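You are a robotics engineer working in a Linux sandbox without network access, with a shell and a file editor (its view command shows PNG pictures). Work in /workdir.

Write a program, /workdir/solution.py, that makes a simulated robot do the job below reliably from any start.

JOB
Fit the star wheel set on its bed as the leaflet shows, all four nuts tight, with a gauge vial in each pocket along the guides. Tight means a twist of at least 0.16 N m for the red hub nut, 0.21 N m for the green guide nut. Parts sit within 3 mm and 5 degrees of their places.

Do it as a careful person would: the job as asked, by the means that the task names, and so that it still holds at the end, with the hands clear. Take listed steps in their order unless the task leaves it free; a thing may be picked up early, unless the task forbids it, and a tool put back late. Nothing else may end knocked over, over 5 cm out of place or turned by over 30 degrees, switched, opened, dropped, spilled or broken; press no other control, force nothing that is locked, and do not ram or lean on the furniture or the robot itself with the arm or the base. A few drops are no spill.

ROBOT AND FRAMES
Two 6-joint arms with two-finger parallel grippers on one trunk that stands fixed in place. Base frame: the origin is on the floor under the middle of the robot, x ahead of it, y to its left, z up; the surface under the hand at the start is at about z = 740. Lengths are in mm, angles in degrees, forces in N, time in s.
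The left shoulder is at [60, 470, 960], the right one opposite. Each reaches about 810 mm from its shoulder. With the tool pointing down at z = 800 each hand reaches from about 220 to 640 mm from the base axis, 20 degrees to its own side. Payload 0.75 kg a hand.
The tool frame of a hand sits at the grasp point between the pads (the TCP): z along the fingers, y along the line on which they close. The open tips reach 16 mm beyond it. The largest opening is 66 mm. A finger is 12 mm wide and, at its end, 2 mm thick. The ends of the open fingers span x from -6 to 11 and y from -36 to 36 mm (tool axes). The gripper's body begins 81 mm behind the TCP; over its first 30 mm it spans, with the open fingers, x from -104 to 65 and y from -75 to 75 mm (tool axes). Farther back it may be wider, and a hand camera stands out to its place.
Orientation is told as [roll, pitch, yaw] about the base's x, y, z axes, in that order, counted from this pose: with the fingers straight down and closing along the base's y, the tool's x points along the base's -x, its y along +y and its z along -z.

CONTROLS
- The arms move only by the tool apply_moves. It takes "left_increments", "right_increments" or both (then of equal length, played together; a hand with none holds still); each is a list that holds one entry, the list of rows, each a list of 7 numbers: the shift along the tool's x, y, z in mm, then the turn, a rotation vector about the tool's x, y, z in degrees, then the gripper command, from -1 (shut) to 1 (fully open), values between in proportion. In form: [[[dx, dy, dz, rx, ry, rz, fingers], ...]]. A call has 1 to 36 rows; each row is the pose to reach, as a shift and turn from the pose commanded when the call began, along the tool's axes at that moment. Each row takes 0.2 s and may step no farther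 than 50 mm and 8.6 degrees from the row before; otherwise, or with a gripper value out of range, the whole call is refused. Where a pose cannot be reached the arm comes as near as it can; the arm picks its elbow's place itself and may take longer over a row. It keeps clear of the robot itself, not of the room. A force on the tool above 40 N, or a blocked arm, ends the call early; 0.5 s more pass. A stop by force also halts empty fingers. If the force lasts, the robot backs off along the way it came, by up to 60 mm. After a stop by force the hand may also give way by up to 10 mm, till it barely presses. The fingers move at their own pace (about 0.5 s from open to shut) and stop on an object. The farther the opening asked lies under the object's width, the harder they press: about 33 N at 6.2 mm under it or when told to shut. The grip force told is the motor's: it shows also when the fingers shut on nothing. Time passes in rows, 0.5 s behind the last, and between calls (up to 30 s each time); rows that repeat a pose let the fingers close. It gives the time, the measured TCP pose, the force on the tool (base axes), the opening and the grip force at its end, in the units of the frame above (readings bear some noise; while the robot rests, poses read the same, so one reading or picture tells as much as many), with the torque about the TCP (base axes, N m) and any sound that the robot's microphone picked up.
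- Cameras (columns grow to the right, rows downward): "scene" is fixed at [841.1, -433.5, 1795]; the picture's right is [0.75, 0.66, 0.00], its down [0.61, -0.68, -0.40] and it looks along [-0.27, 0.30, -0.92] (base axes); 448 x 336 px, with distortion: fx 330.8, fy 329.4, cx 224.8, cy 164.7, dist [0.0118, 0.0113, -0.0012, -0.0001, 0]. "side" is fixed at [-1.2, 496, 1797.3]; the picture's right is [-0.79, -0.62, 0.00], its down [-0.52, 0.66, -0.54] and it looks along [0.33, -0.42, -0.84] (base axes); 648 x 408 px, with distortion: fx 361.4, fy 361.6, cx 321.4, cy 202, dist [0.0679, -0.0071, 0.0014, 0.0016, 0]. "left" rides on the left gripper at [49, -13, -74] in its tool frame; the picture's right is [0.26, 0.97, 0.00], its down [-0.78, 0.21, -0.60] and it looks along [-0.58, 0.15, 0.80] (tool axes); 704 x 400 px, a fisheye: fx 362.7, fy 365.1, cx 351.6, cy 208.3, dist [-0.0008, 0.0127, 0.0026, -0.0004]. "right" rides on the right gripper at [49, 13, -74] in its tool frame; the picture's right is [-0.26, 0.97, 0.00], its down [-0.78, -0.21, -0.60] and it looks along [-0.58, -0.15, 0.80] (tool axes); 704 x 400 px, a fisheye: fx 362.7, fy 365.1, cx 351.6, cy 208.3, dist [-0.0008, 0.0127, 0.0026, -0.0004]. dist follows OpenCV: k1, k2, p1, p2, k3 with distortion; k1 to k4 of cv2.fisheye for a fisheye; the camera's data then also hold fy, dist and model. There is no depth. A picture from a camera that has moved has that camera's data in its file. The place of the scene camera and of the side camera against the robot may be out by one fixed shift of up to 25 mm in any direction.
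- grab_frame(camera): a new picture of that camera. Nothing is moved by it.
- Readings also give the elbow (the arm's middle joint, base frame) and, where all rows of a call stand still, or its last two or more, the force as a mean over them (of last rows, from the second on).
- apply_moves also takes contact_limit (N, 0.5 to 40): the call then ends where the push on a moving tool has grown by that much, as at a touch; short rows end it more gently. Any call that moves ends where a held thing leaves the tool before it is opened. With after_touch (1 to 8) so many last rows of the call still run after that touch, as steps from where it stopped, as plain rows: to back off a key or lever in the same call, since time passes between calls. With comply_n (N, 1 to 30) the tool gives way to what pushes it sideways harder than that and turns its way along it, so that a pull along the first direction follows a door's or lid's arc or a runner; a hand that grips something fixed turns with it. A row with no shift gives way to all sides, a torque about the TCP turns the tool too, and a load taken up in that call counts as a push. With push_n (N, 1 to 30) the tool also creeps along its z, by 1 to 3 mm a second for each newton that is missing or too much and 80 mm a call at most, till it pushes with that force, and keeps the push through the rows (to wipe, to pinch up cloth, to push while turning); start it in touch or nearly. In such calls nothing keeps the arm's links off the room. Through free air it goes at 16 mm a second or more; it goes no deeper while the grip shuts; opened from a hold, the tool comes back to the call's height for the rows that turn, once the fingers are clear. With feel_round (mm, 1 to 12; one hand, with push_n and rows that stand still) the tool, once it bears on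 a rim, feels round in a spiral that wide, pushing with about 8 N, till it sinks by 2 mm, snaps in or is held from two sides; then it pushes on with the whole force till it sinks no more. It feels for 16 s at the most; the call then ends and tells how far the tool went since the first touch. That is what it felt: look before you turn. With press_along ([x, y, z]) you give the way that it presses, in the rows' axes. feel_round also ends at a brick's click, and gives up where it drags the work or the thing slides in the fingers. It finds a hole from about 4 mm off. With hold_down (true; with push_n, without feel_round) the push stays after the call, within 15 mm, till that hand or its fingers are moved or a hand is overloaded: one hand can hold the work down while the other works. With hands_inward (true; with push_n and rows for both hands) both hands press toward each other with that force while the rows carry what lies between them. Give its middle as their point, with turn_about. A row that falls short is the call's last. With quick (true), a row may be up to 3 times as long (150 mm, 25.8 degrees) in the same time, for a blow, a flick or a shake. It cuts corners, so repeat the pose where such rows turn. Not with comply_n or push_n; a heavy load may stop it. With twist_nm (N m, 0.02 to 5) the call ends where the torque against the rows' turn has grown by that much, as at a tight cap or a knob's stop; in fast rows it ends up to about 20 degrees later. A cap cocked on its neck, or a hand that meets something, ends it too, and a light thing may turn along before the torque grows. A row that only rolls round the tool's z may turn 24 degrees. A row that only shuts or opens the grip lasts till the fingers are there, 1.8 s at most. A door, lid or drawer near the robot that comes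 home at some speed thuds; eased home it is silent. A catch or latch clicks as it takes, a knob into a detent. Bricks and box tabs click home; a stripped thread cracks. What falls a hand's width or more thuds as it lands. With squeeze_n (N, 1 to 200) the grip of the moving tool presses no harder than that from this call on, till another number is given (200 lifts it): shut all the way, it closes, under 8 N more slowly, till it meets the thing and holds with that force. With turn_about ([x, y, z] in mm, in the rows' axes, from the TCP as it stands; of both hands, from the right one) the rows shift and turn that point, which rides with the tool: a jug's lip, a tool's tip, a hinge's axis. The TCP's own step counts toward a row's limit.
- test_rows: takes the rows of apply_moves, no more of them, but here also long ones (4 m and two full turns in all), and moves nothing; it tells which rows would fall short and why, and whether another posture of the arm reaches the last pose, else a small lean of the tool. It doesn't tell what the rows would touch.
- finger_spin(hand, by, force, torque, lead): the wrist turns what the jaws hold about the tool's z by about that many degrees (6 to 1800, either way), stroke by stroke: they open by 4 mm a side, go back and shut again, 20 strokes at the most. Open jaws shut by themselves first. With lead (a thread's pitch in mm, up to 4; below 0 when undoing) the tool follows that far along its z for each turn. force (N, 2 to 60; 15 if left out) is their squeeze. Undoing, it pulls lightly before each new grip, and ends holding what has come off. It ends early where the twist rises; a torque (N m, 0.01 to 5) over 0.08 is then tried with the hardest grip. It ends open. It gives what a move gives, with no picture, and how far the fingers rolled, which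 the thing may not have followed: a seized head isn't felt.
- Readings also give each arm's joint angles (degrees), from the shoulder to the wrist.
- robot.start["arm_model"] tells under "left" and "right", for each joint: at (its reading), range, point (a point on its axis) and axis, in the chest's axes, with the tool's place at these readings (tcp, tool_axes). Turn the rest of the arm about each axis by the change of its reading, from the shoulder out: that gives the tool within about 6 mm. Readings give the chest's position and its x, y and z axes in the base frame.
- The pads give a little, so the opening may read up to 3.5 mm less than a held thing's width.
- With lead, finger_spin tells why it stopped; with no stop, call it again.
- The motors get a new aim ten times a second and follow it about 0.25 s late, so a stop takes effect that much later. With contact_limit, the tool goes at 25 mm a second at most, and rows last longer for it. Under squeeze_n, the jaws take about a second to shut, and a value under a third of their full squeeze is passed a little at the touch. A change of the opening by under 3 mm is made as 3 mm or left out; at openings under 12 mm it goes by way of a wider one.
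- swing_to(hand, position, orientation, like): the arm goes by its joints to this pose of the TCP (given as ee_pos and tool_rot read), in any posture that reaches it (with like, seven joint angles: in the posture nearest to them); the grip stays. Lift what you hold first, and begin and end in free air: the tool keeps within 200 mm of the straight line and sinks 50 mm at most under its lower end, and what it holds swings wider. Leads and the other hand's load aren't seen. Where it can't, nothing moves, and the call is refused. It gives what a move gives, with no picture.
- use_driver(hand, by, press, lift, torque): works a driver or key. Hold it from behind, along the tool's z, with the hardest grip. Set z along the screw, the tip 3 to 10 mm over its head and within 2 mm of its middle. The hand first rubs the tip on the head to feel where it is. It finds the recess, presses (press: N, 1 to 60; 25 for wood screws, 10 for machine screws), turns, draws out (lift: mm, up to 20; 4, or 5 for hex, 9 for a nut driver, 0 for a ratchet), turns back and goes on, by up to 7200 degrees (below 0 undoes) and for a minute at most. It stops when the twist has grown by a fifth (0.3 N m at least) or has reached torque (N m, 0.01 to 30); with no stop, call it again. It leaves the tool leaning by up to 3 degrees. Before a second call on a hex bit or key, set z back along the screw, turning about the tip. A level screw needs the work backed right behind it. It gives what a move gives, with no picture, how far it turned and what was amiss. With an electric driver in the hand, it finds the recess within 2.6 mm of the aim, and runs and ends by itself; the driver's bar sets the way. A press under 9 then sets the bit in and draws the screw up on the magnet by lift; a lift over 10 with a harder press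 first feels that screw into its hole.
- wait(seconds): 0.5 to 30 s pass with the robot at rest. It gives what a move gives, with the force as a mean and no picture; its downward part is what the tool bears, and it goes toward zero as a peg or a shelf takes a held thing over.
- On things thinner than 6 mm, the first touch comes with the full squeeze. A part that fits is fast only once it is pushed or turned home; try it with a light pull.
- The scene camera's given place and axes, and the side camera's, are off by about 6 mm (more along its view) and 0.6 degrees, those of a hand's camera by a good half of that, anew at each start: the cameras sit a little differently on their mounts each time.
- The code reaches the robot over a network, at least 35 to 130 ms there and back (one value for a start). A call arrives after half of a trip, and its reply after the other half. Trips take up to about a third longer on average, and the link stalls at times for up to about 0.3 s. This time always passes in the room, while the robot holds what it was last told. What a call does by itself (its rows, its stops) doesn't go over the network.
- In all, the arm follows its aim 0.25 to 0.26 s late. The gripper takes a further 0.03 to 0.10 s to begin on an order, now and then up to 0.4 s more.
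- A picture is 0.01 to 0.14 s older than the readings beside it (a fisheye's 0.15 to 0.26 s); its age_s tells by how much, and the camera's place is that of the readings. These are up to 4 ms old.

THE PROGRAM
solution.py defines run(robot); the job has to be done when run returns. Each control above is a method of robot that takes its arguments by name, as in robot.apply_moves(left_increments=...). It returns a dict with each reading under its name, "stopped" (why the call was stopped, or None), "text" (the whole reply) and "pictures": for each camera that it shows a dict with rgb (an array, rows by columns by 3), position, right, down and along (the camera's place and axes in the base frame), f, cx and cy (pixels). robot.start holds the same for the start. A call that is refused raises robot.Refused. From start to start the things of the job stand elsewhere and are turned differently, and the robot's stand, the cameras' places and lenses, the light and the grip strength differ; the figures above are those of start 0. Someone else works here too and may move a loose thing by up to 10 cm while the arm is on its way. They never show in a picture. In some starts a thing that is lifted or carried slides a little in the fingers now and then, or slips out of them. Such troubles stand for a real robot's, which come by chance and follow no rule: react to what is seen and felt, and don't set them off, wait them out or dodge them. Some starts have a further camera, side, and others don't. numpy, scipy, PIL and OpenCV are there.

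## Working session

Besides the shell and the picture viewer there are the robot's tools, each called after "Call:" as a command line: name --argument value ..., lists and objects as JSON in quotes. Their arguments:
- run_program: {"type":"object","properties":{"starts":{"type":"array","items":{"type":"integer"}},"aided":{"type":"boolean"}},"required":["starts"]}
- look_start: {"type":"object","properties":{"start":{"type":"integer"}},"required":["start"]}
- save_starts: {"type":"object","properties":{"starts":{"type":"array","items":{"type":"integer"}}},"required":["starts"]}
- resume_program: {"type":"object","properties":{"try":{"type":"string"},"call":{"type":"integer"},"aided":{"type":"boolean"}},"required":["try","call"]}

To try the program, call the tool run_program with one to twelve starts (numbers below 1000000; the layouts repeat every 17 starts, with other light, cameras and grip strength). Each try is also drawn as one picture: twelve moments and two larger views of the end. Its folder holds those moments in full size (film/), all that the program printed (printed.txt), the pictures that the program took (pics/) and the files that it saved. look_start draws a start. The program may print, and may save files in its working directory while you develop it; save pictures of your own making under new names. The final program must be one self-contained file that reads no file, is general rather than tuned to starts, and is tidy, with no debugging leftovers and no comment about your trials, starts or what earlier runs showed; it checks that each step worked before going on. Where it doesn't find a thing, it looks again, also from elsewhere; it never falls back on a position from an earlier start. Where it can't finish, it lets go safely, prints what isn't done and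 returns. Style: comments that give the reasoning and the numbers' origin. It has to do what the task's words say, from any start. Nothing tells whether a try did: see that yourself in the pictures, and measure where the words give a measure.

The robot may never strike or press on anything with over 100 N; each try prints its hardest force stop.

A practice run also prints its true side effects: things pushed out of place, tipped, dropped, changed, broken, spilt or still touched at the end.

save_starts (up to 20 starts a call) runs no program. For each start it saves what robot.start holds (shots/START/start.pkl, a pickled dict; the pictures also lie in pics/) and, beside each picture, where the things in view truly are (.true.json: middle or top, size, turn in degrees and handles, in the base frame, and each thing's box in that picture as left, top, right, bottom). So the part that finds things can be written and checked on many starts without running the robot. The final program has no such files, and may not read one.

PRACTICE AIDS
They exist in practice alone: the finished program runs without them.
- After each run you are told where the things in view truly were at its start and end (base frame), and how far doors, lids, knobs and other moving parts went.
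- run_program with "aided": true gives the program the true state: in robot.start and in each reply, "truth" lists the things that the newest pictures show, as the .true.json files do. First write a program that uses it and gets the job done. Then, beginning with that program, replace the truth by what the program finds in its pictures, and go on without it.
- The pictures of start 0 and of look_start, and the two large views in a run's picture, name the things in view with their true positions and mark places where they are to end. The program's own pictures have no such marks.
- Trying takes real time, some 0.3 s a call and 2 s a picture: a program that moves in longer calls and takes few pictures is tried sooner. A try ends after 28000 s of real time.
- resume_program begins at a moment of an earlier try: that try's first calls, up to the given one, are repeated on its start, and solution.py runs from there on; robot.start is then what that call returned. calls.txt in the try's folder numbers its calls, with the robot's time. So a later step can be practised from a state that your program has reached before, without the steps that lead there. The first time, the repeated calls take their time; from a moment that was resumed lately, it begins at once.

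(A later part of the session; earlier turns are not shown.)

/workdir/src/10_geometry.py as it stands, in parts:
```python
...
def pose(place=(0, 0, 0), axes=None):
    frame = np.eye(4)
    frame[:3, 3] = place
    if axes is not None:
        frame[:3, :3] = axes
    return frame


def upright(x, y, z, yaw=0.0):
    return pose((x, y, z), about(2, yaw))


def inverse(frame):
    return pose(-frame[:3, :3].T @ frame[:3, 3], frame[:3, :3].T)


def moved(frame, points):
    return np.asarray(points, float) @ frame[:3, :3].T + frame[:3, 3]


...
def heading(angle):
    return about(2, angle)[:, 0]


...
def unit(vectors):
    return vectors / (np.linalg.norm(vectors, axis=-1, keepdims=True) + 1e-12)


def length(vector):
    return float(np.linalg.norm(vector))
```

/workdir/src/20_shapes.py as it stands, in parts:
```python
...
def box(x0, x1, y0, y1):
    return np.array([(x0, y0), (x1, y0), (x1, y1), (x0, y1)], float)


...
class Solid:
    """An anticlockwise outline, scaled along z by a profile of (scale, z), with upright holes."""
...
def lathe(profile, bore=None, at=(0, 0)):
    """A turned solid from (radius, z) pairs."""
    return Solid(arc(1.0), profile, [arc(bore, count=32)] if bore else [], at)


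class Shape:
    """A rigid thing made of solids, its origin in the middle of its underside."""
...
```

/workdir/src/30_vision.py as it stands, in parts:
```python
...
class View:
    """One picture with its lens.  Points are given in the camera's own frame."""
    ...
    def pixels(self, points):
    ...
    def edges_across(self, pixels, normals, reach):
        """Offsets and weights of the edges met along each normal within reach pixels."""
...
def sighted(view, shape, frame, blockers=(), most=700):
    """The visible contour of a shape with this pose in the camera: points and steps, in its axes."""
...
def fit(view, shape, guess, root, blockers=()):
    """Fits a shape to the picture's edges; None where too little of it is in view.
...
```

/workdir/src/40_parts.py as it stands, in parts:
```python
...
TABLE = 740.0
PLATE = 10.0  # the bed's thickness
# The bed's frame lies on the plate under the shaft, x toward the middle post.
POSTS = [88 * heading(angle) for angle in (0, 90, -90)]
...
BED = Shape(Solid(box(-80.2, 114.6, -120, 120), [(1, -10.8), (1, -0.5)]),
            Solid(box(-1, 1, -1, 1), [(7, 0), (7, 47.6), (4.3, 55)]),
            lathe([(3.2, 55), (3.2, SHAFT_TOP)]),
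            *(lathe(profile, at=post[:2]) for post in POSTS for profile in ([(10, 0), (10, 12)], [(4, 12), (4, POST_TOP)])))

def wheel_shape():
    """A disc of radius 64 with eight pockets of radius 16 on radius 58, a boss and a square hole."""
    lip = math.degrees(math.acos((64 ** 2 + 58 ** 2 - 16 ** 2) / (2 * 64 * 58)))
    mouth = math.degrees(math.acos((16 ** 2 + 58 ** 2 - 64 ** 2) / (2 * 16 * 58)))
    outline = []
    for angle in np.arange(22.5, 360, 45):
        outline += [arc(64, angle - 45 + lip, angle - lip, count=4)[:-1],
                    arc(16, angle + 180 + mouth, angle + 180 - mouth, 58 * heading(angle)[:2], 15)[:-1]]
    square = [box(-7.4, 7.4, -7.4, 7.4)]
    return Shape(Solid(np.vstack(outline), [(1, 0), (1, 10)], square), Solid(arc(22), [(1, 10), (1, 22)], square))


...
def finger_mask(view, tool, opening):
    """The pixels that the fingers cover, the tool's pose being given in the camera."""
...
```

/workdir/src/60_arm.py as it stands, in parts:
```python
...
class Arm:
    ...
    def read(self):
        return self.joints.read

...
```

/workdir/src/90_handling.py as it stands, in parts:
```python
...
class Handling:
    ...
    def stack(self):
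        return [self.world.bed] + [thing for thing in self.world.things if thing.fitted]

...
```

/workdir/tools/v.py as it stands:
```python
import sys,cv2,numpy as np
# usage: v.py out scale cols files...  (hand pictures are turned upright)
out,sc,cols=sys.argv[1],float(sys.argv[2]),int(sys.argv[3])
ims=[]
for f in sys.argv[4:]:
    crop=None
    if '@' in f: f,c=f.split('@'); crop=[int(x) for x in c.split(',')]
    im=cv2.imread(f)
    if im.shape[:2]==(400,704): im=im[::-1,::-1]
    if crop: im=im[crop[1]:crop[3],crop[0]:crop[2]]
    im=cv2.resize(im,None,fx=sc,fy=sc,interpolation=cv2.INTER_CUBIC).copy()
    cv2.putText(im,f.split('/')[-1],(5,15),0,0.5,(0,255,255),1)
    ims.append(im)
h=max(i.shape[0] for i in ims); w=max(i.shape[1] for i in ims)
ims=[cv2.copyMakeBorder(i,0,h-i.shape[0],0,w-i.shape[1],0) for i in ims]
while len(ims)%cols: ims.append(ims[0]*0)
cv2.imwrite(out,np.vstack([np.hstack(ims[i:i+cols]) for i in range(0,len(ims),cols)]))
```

View /workdir/view/a.png

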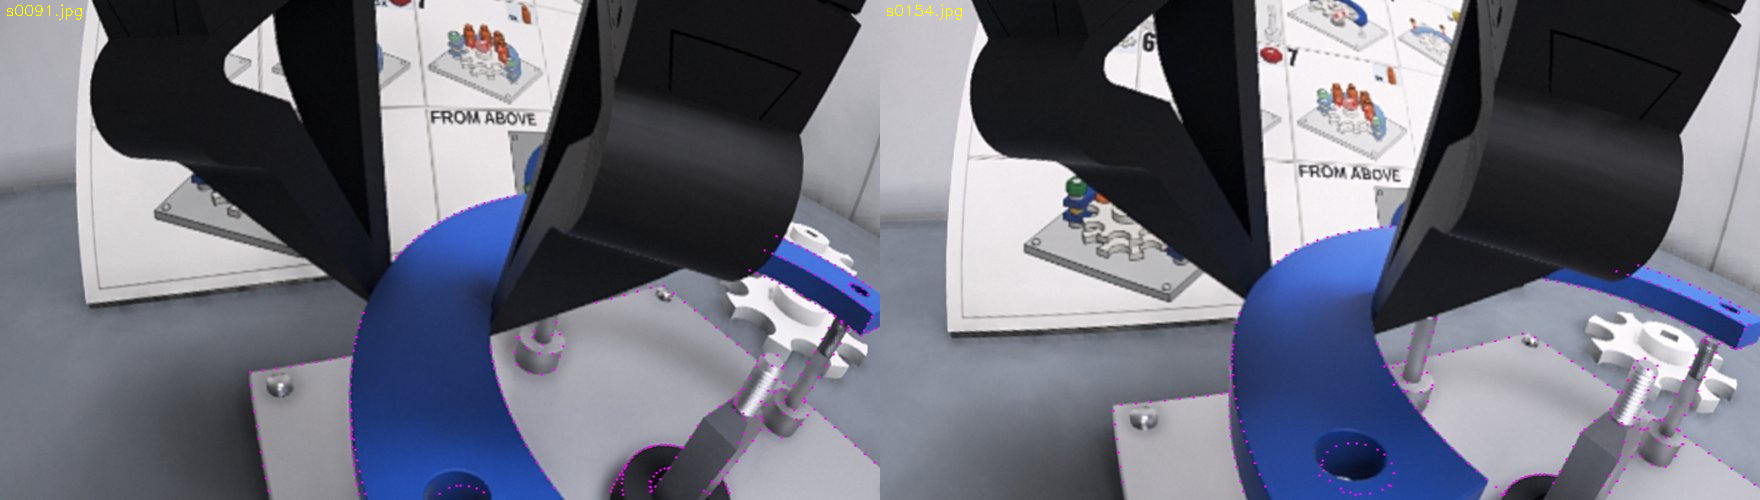

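```bash
cd /workdir; python tools/v.py view/a.png 2.5 2 runs/027_start3/s0091.jpg@330,330,680,500 runs/027_start3/s0091.jpg@680,200,880,480 runs/027_start3/s0154.jpg@330,330,680,500 runs/027_start3/s0154.jpg@680,200,880,480; python tools/v.py view/b.png 1 2 runs/027_start3/s0076.jpg runs/027_start3/s0079.jpg runs/027_start3/s0085.jpg runs/027_start1/s0091.jpg; ls runs/027_start3/pics | head -5; cat dev/lib.py
```

```text
000_left.json
000_left.png
000_right.json
000_right.png
000_scene.json
import glob,pickle,sys,time,json,os
for f in sorted(glob.glob('/workdir/src/[0-9]*.py')): exec(compile(open(f).read(),f,'exec'))
np.set_printoptions(precision=2,suppress=True,linewidth=200)
def draw(view,things,sc=2,col=(0,255,255),im=None,most=3000,blockers=None):
    "things: list of (shape, pose in camera)"
    if im is None:
        im=cv2.resize(view.rgb[...,::-1],None,fx=sc,fy=sc,interpolation=cv2.INTER_CUBIC).copy()
        m=cv2.resize(view.blind.astype(np.uint8),None,fx=sc,fy=sc,interpolation=cv2.INTER_NEAREST)>0; im[m,2]=np.maximum(im[m,2],70)
    for k,(s,f) in enumerate(things):
        p,_=sighted(view,s,f,[t for j,t in enumerate(things) if j!=k] if blockers is None else blockers,most)
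        if len(p):
            for u,v in view.pixels(moved(f,p)): cv2.circle(im,(int(((u+.5)*sc-.5)*16),int(((v+.5)*sc-.5)*16)),10,col,-1,cv2.LINE_AA,4)
    return im
def sheet(ims,cols,name='view/a.png',flip=True,labels=None):
    ims=[(i[::-1,::-1] if flip else i).copy() for i in ims]
    for k,i in enumerate(ims): cv2.putText(i,str(labels[k] if labels else k),(5,20),0,0.6,(0,255,0),2)
    h=max(i.shape[0] for i in ims); w=max(i.shape[1] for i in ims)
    ims=[cv2.copyMakeBorder(i,0,h-i.shape[0],0,w-i.shape[1],0) for i in ims]
    while len(ims)%cols: ims.append(ims[0]*0)
    cv2.imwrite(name,np.vstack([np.hstack(ims[i:i+cols]) for i in range(0,len(ims),cols)]))
NAMES={'star wheel':'wheel','curved guide':'guide','gauge vial':'vial','red hub nut':'red nut','green guide nut':'green nut','post spacer':'spacer','shaft collar':'collar'}
def tp(t):
    W=upright(*t['centre'][:2],t['foot_top_z'][0],t['yaw'])
    return W@upright(0,0,0,90)@pose((-42.2,0,0)) if t['name']=='curved guide' else W@upright(0,0,0,30) if 'nut' in t['name'] else W
class Fake:
    def __init__(s,n): s.start=pickle.load(open(f'/workdir/shots/{n}/start.pkl','rb'))
def feed(arm,e):
    q7=np.insert(np.round(e['q'],1)*arm.signs,2,0); s=arm.side
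    arm.take({s+'_width':e['w'],s+'_wrist_force':[0,0,0],s+'_torque':[0,0,0],s+'_joint angles':q7,s+'_ee_pos':e['p'],s+'_tool_rot':Rotation.from_matrix(e['R']@TOOL_DOWN).as_euler('xyz',degrees=True)})
    v=View(e['pic']); v.blind=finger_mask(v,inverse(arm.camera.local),arm.opening); return v
```

View /workdir/view/a.png

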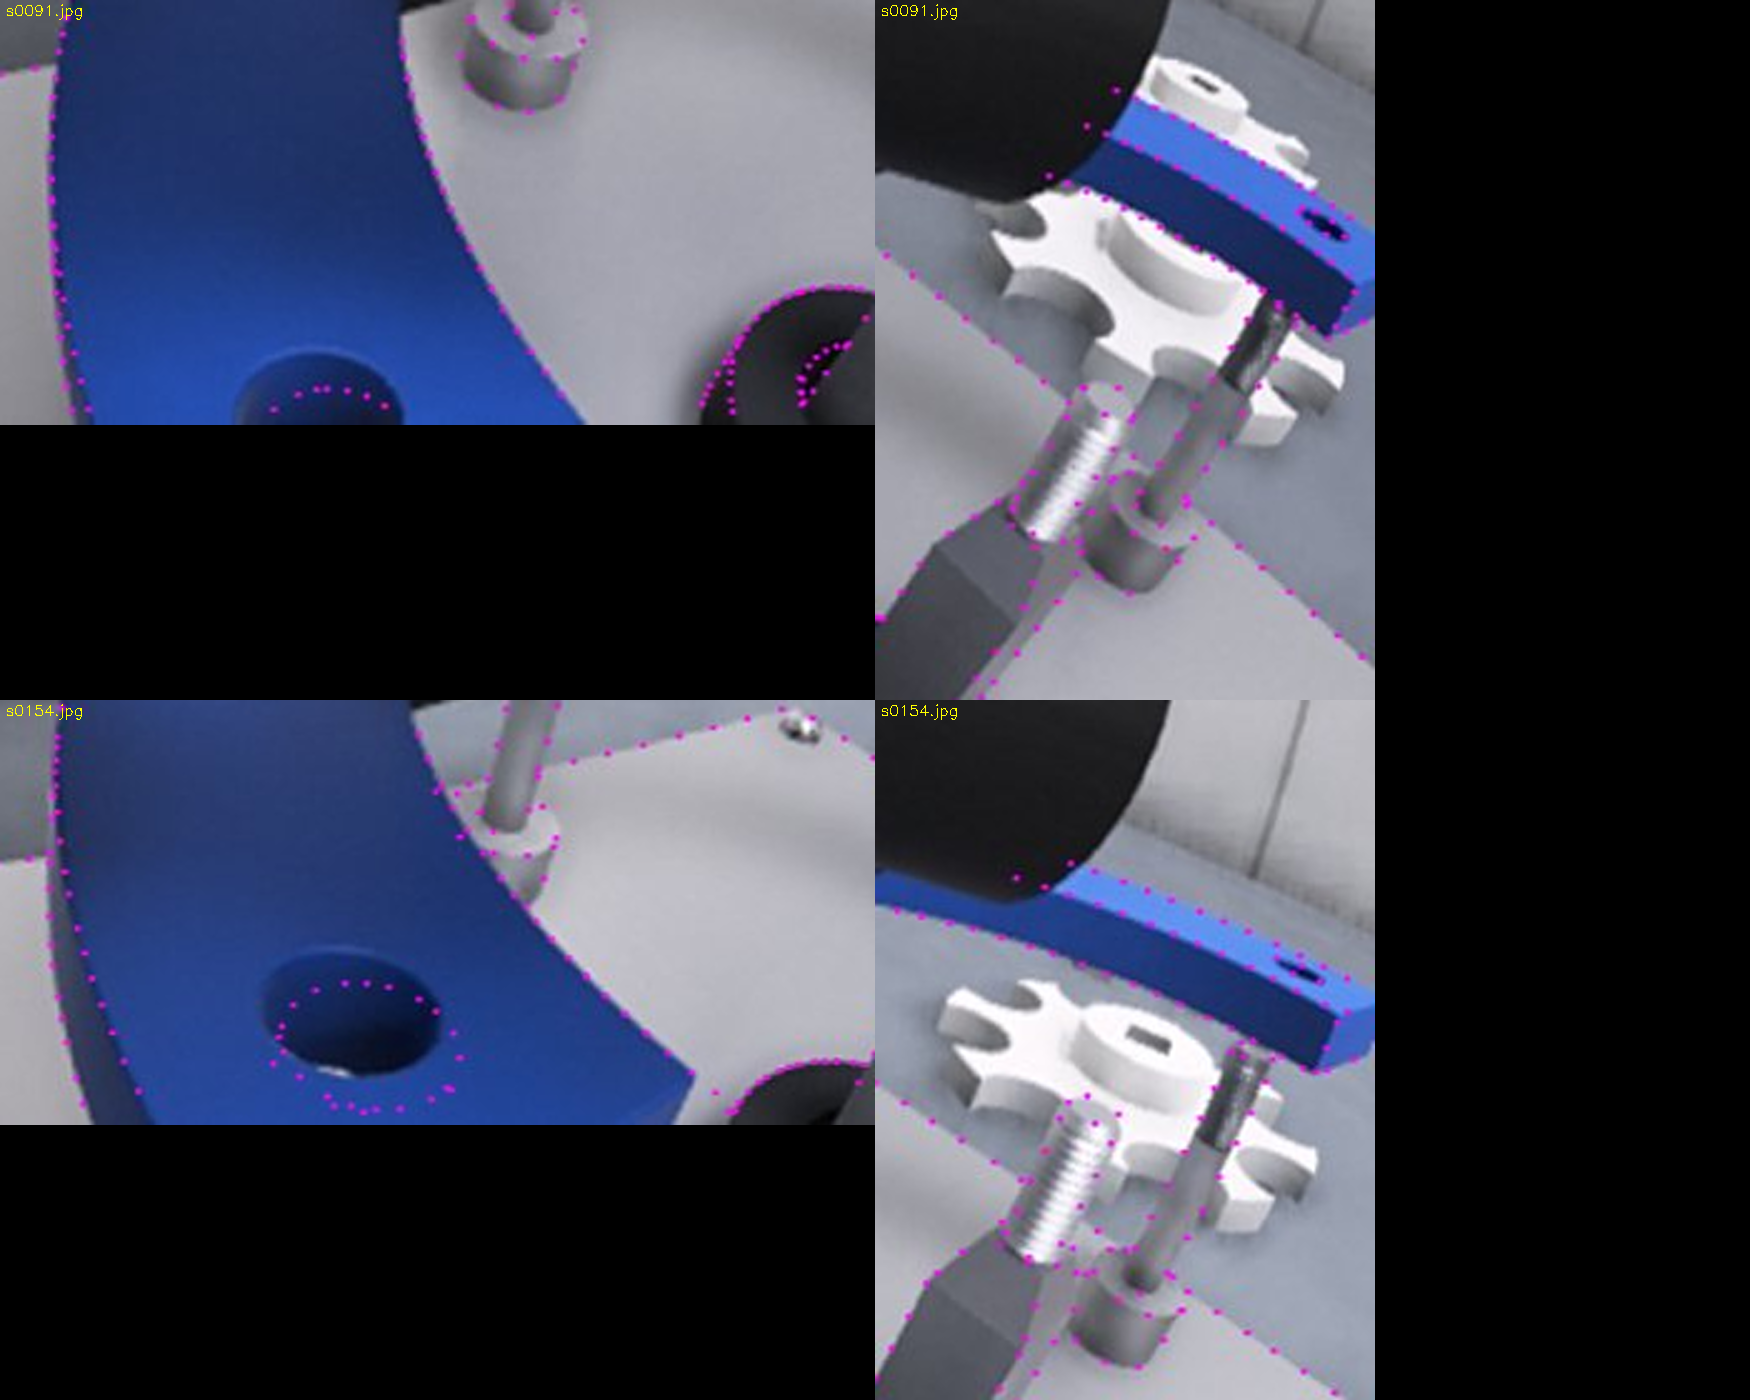

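View /workdir/view/b.png

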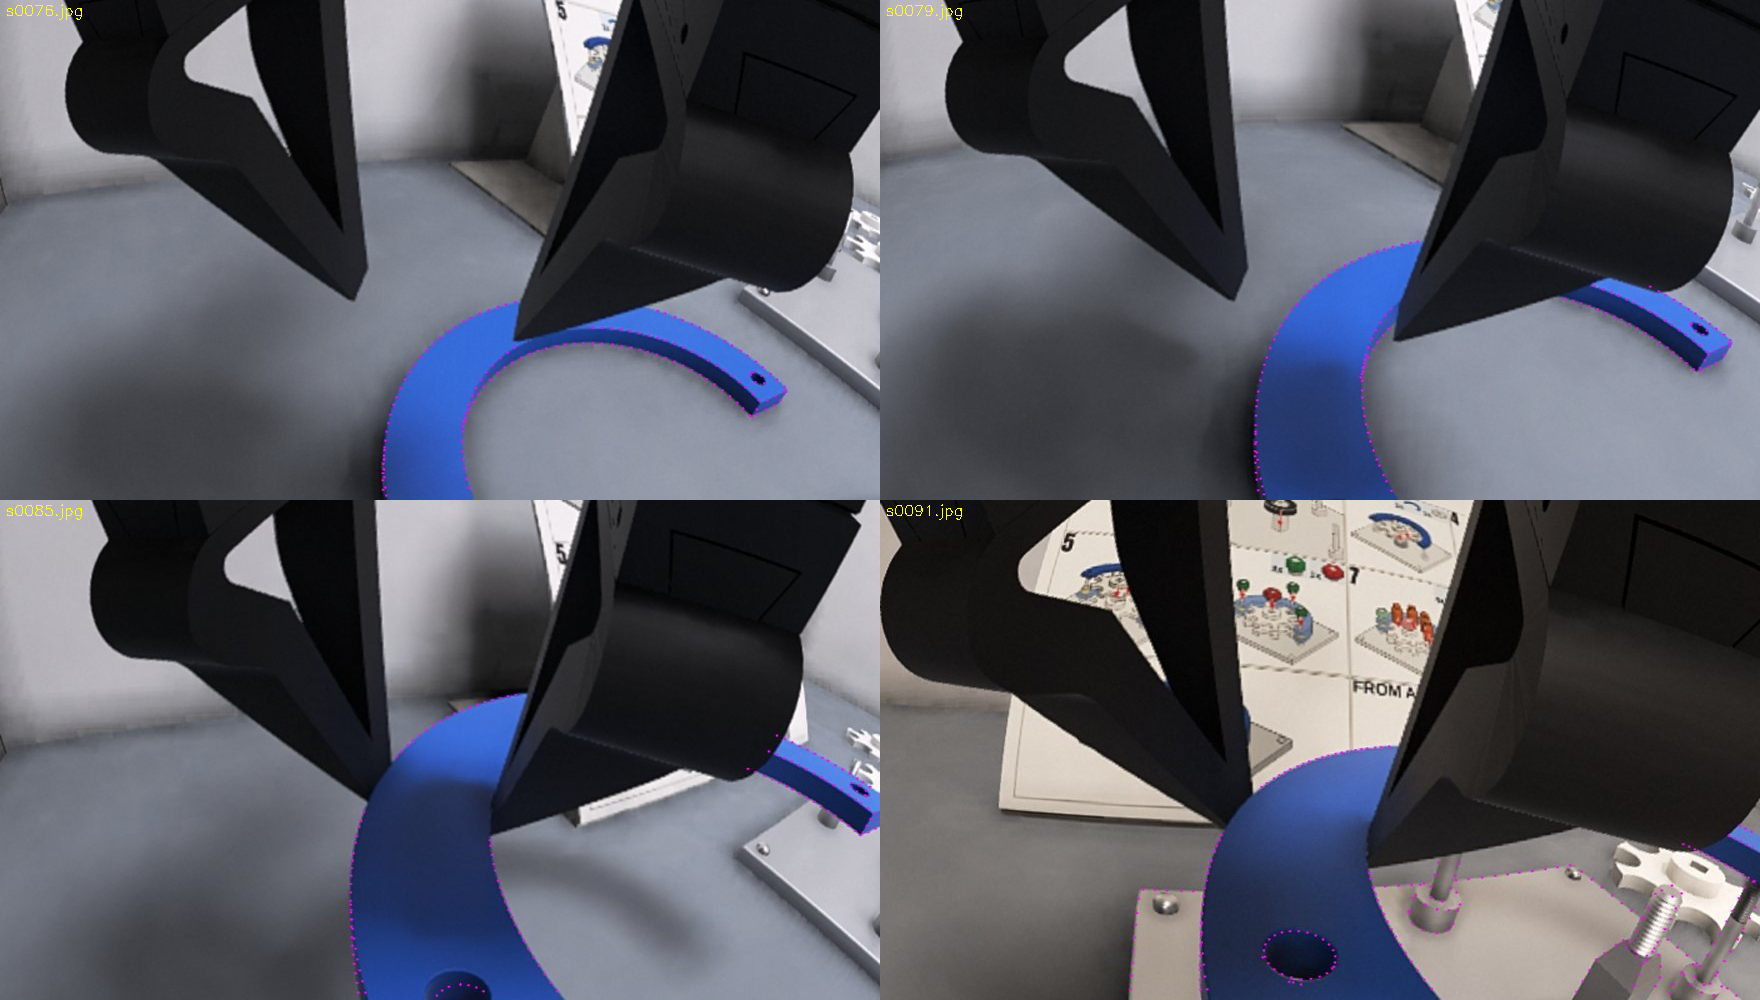

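```bash
cd /workdir; cat runs/027_start2/printed.txt | tail; ls runs/027_start3/pics | tail -8; cat runs/027_start3/pics/$(ls runs/027_start3/pics | tail -2 | head -1); sed -n '1,12p;88,93p' runs/027_start3/calls.txt | cut -c1-200; python tools/v.py view/a.png 1 2 runs/027_start0/s0212.jpg runs/027_start0/s0215.jpg runs/027_start0/s0250.jpg runs/027_start2/s0191.jpg
```

```text
TROUBLE 3 the left arm was stopped: stopped in row 1 (left hand): the held thing left the tool; the commanded pose is now the measured one
159_left.json
159_left.png
166_left.json
166_left.png
173_left.json
173_left.png
179_left.json
179_left.png
{"position": [539.8, 139.4, 868.6], "right": [0.473, 0.8776, -0.0783], "down": [0.3258, -0.0917, 0.941], "along": [0.8187, -0.4706, -0.3292], "f": 362.7, "cx": 351.6, "cy": 208.3, "fy": 365.1, "dist": [-0.0008, 0.0127, 0.0026, -0.0004], "model": "fisheye", "age_s": 0.17}1 2.9 s swing_to
2 4.7 s swing_to
3 4.8 s grab_frame
4 6.5 s swing_to
5 7.6 s wait
6 7.7 s grab_frame
7 9.9 s swing_to
8 11.0 s wait
9 11.1 s grab_frame
10 13.5 s swing_to
11 14.6 s wait
12 14.7 s grab_frame
88 110.5 s grab_frame
89 112.1 s apply_moves
90 113.2 s wait
91 113.2 s grab_frame
92 114.2 s apply_moves
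93 115.0 s apply_moves
```

View /workdir/view/a.png

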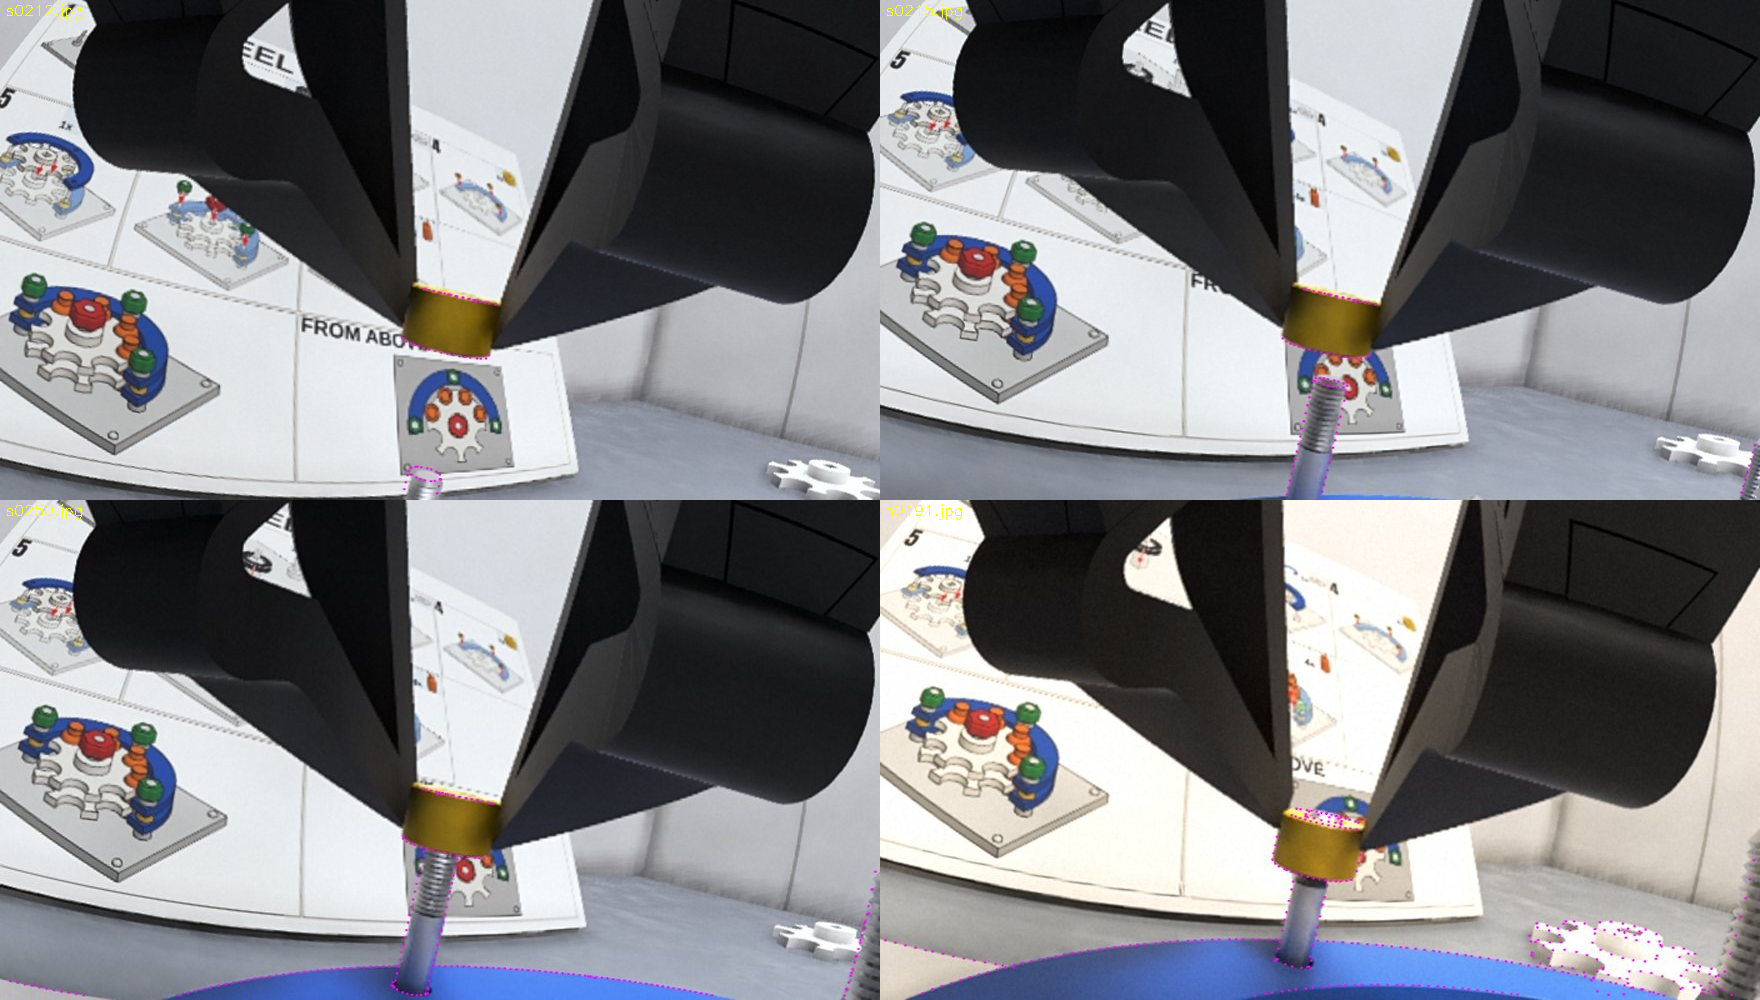

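```bash
cd /workdir; cat > dev/m1.py <<'E'
exec(open('dev/lib.py').read())
def load(f):
    d=json.load(open(f[:-4]+'.json')); d['rgb']=cv2.imread(f)[...,::-1].copy(); return View(d)
out=[]
for s in range(4):
    hub=564.5 if s==3 else 614.5
    fs=sorted(glob.glob(f'runs/027_start{s}/pics/*_left.png')+glob.glob(f'runs/027_start{s}/pics/*_right.png'))
    print([f.split('/')[-1] for f in fs][:12])
    for f in fs[2:10]:
        v=load(f); side='left' if 'left' in f else 'right'
        sg=1 if side=='left' else -1
        mount=pose((49,-13*sg,-74),Rotation.from_matrix(np.array([[.26*sg,.97,0],[-.78,.21*sg,-.6],[-.58,.15*sg,.8]]).T).as_matrix())
        v.blind=cv2.dilate(finger_mask(v,inverse(mount),66).astype(np.uint8),np.ones((31,31)))>0
        g=inverse(v.told)@upright(hub,30,752,0)
        r=fit(v,BED,g,np.diag([7,7,7,3,3,3.]))
        if r: r=fit(v,BED,r.pose,np.diag([2,2,2,1,1,1.]))
        print(f,r and (round(r.share,2),r.seen))
        if r and r.share>.65: out.append((f,v.blind,r.pose))
pickle.dump(out,open('dev/bedviews.pkl','wb'))
E
python dev/m1.py
```

```text
['000_left.png', '000_right.png', '006_left.png', '010_left.png', '013_left.png', '017_left.png', '022_right.png', '025_right.png', '029_right.png', '032_right.png', '041_left.png', '044_left.png']
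runs/027_start0/pics/006_left.png (np.float64(0.78), 747)
runs/027_start0/pics/010_left.png (np.float64(0.74), 824)
runs/027_start0/pics/013_left.png (np.float64(0.75), 771)
runs/027_start0/pics/017_left.png (np.float64(0.81), 892)
runs/027_start0/pics/022_right.png (np.float64(0.76), 821)
runs/027_start0/pics/025_right.png (np.float64(0.77), 772)
runs/027_start0/pics/029_right.png (np.float64(0.74), 806)
runs/027_start0/pics/032_right.png (np.float64(0.71), 956)
['000_left.png', '000_right.png', '006_left.png', '010_left.png', '013_left.png', '017_left.png', '022_right.png', '025_right.png', '029_right.png', '032_right.png', '041_right.png', '046_right.png']
runs/027_start1/pics/006_left.png (np.float64(0.78), 759)
runs/027_start1/pics/010_left.png (np.float64(0.76), 823)
runs/027_start1/pics/013_left.png (np.float64(0.73), 780)
runs/027_start1/pics/017_left.png (np.float64(0.82), 902)
runs/027_start1/pics/022_right.png (np.float64(0.74), 780)
runs/027_start1/pics/025_right.png (np.float64(0.77), 777)
runs/027_start1/pics/029_right.png (np.float64(0.74), 778)
runs/027_start1/pics/032_right.png (np.float64(0.74), 922)
['000_left.png', '000_right.png', '006_left.png', '010_left.png', '013_left.png', '017_left.png', '022_right.png', '026_right.png', '029_right.png', '033_right.png', '041_right.png', '045_right.png']
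runs/027_start2/pics/006_left.png (np.float64(0.75), 781)
runs/027_start2/pics/010_left.png (np.float64(0.73), 821)
runs/027_start2/pics/013_left.png (np.float64(0.73), 780)
runs/027_start2/pics/017_left.png (np.float64(0.79), 895)
runs/027_start2/pics/022_right.png (np.float64(0.77), 803)
runs/027_start2/pics/026_right.png (np.float64(0.77), 800)
runs/027_start2/pics/029_right.png (np.float64(0.77), 793)
runs/027_start2/pics/033_right.png (np.float64(0.75), 964)
['000_left.png', '000_right.png', '006_left.png', '010_left.png', '013_left.png', '017_left.png', '022_right.png', '025_right.png', '029_right.png', '032_right.png', '041_right.png', '044_right.png']
runs/027_start3/pics/006_left.png (np.float64(0.79), 765)
runs/027_start3/pics/010_left.png (np.float64(0.73), 809)
runs/027_start3/pics/013_left.png (np.float64(0.77), 750)
runs/027_start3/pics/017_left.png (np.float64(0.81), 903)
runs/027_start3/pics/022_right.png (np.float64(0.75), 835)
runs/027_start3/pics/025_right.png (np.float64(0.79), 792)
runs/027_start3/pics/029_right.png (np.float64(0.79), 797)
runs/027_start3/pics/032_right.png (np.float64(0.73), 989)
```

```bash
cd /workdir; cat > dev/m2.py <<'E'
exec(open('dev/lib.py').read())
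def load(f):
    d=json.load(open(f[:-4]+'.json')); d['rgb']=cv2.imread(f)[...,::-1].copy(); return View(d)
V=[(load(f),b,p,f) for f,b,p in pickle.load(open('dev/bedviews.pkl','rb'))]
S=11; tiles=[]
for sel in (slice(3,None,8),slice(7,None,8)):
  for c in [0*Z]+POSTS:
    acc=0;n=0
    for v,b,p,f in V[sel]:
        eye=inverse(p)[:3,3]; lat=unit(np.cross(Z,eye-c))
        u,z=np.meshgrid(np.arange(-10,10,1/S),np.arange(78,-2,-1/S))
        P=c+u[...,None]*lat+z[...,None]*Z; px=v.pixels(moved(p,P)).astype(np.float32)
        acc=acc+cv2.remap(v.rgb[...,::-1].astype(np.float32),px,None,cv2.INTER_CUBIC); n+=1
    im=np.clip(acc/n,0,255).astype(np.uint8).copy()
    for r in (-4,4): im[::6,int((r+10)*S)]=(255,0,255)
    for r in (-3,3): im[::6,int((r+10)*S)]=(0,255,0)
    for z in range(0,78,10): im[int((78-z)*S),::4]=(0,255,255); cv2.putText(im,str(z),(2,int((78-z)*S)),0,.4,(0,0,255))
    print(np.degrees(np.arctan2(eye[2]-55,length((eye-c)[:2]))),length(eye-c-55*Z))
    tiles.append(im)
cv2.imwrite('view/a.png',np.hstack(tiles))
E
python dev/m2.py
```

```text
22.517994415551257 205.71369836727766
16.34226567330424 279.9929106674635
26.002722645920187 179.69986141967112
17.607345652323858 260.44617716072855
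21.08194202351936 195.25506832545548
15.190072266258133 268.0454104137033
16.033444180917716 254.28743632984816
25.266989928112125 164.54477548178184
```

View /workdir/view/a.png

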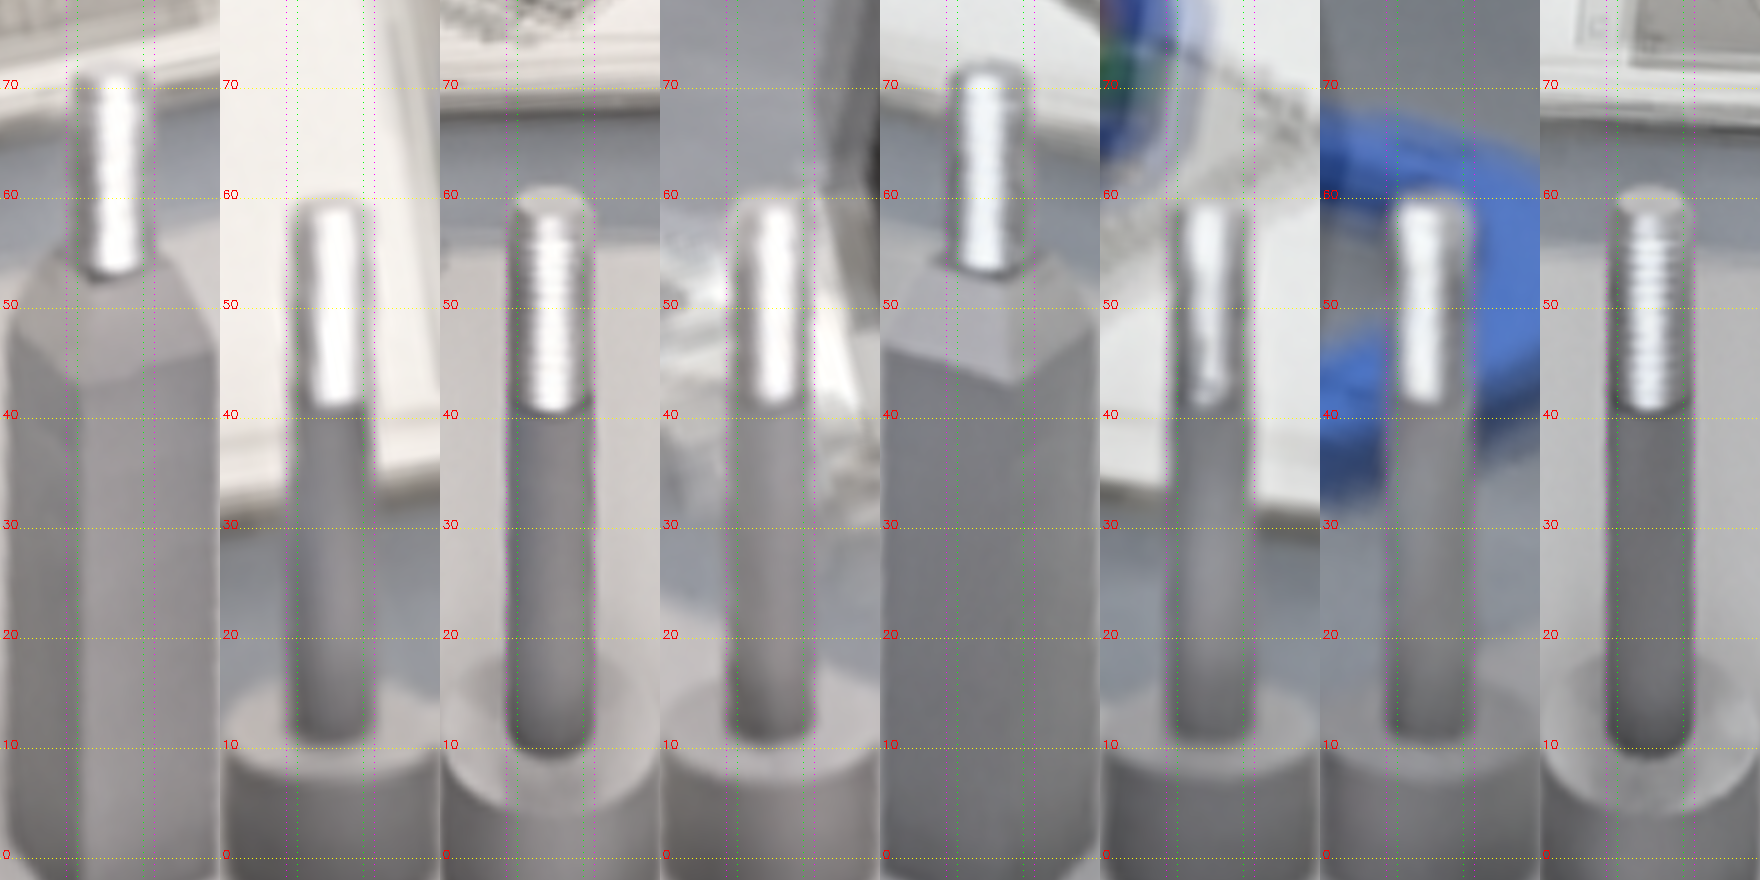

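```bash
cd /workdir; python - <<'E'
import re
p='src/40_parts.py'; s=open(p).read()
a=s.index('PLATE = 10.0'); b=s.index('def wheel_shape')
s=s[:a]+'''PLATE = 12.0  # the bed's thickness
# The bed's frame lies on the plate under the shaft, x toward the middle post.
POSTS = [88 * heading(angle) for angle in (0, 90, -90)]
POST_TOP, SHAFT_TOP = 60.0, 72.0
BED = Shape(Solid(box(-80.2, 114.6, -120, 120), [(1, -10.8), (1, -0.5)]),
            Solid(box(-1, 1, -1, 1), [(7, 0), (7, 47.6), (4.3, 55)]),
            lathe([(3.5, 55), (3.5, SHAFT_TOP)]),
            *(lathe(profile, at=post[:2]) for post in POSTS
              for profile in ([(10, 0), (10, 12)], [(4, 12), (4, 42.3)], [(3.5, 42.3), (3.5, POST_TOP)])))


'''+s[b:]
open(p,'w').write(s)
E
cat > dev/m3.py <<'E'
exec(open('dev/lib.py').read())
def load(f):
    d=json.load(open(f[:-4]+'.json')); d['rgb']=cv2.imread(f)[...,::-1].copy(); return View(d)
V=[(load(f),b,p,f) for f,b,p in pickle.load(open('dev/bedviews.pkl','rb'))]
# residuals per feature of the bed, in mm
R={}
for v,b,p,f in V:
    v.blind=b; r=fit(v,BED,p,np.diag([1,1,1,.5,.5,.5])); p=r.pose
    P,Sx=sighted(v,BED,p,(),2000); px=v.pixels(moved(p,P)); n=unit(v.pixels(moved(p,P+.1*Sx))-px)[:,::-1]*(-1,1)
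    o,w=v.edges_across(px,n,4); k=(w*np.exp(-.5*(o/2)**2)).argmax(1); o=o[np.arange(len(o)),k]; w=w[np.arange(len(w)),k]
    fl=np.stack([((v.pixels(moved(p,P+.1*e))-px)/.1*n).sum(1) for e in np.eye(3)],1)
    for Pi,Si,oi,wi,fi in zip(P,Sx,o,w,fl):
        if wi<.4 or abs(oi)>3.5: continue
        if Pi[2]<-.2:
            key=('x-' if Pi[0]<-80 else 'x+' if Pi[0]>114.4 else 'y+' if Pi[1]>0 else 'y-', 'top' if Pi[2]>-.6 else 'bot' if Pi[2]<-10.7 else 'vert')
            R.setdefault(key,[]).append((oi,*fi))
for k in sorted(R):
    a=np.array(R[k]); ax=0 if k[0][0]=='x' else 1
    A=a[:,[1+ax,3]]; s=np.linalg.lstsq(np.r_[A,.5*np.eye(2)],np.r_[a[:,0],0,0],rcond=None)[0]
    print(k,len(a),'d,z',s,'only z',(a[:,0]@a[:,3])/(a[:,3]@a[:,3]+1e-9),'res',np.std(a[:,0]-A@s))
E
python dev/m3.py
```

```text
('x+', 'top') 3333 d,z [-0.02  0.  ] only z -0.010193915488800715 res 0.2811785371588999
('x+', 'vert') 44 d,z [-3.44  0.  ] only z 62473.91057550754 res 0.4646719703866172
('x-', 'bot') 339 d,z [ 0.73 -0.81] only z 1.540503515494048 res 1.1899384308359184
('x-', 'top') 539 d,z [-0.03  0.02] only z -0.04514064931396638 res 0.25418910284562735
('x-', 'vert') 109 d,z [ 0.4 -0. ] only z 60653.72532167815 res 0.9434494959056708
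('y+', 'bot') 118 d,z [-0.65  3.83] only z 7.454729588606176 res 0.632273085419733
('y+', 'top') 1967 d,z [ 0.17 -0.41] only z -0.25385069037527863 res 0.4254312867256055
('y-', 'bot') 102 d,z [0.25 0.96] only z 5.3283751364804255 res 0.16962722340771624
('y-', 'top') 2041 d,z [-0.1  -0.27] only z -0.1644346590379013 res 0.35152777254959455
```

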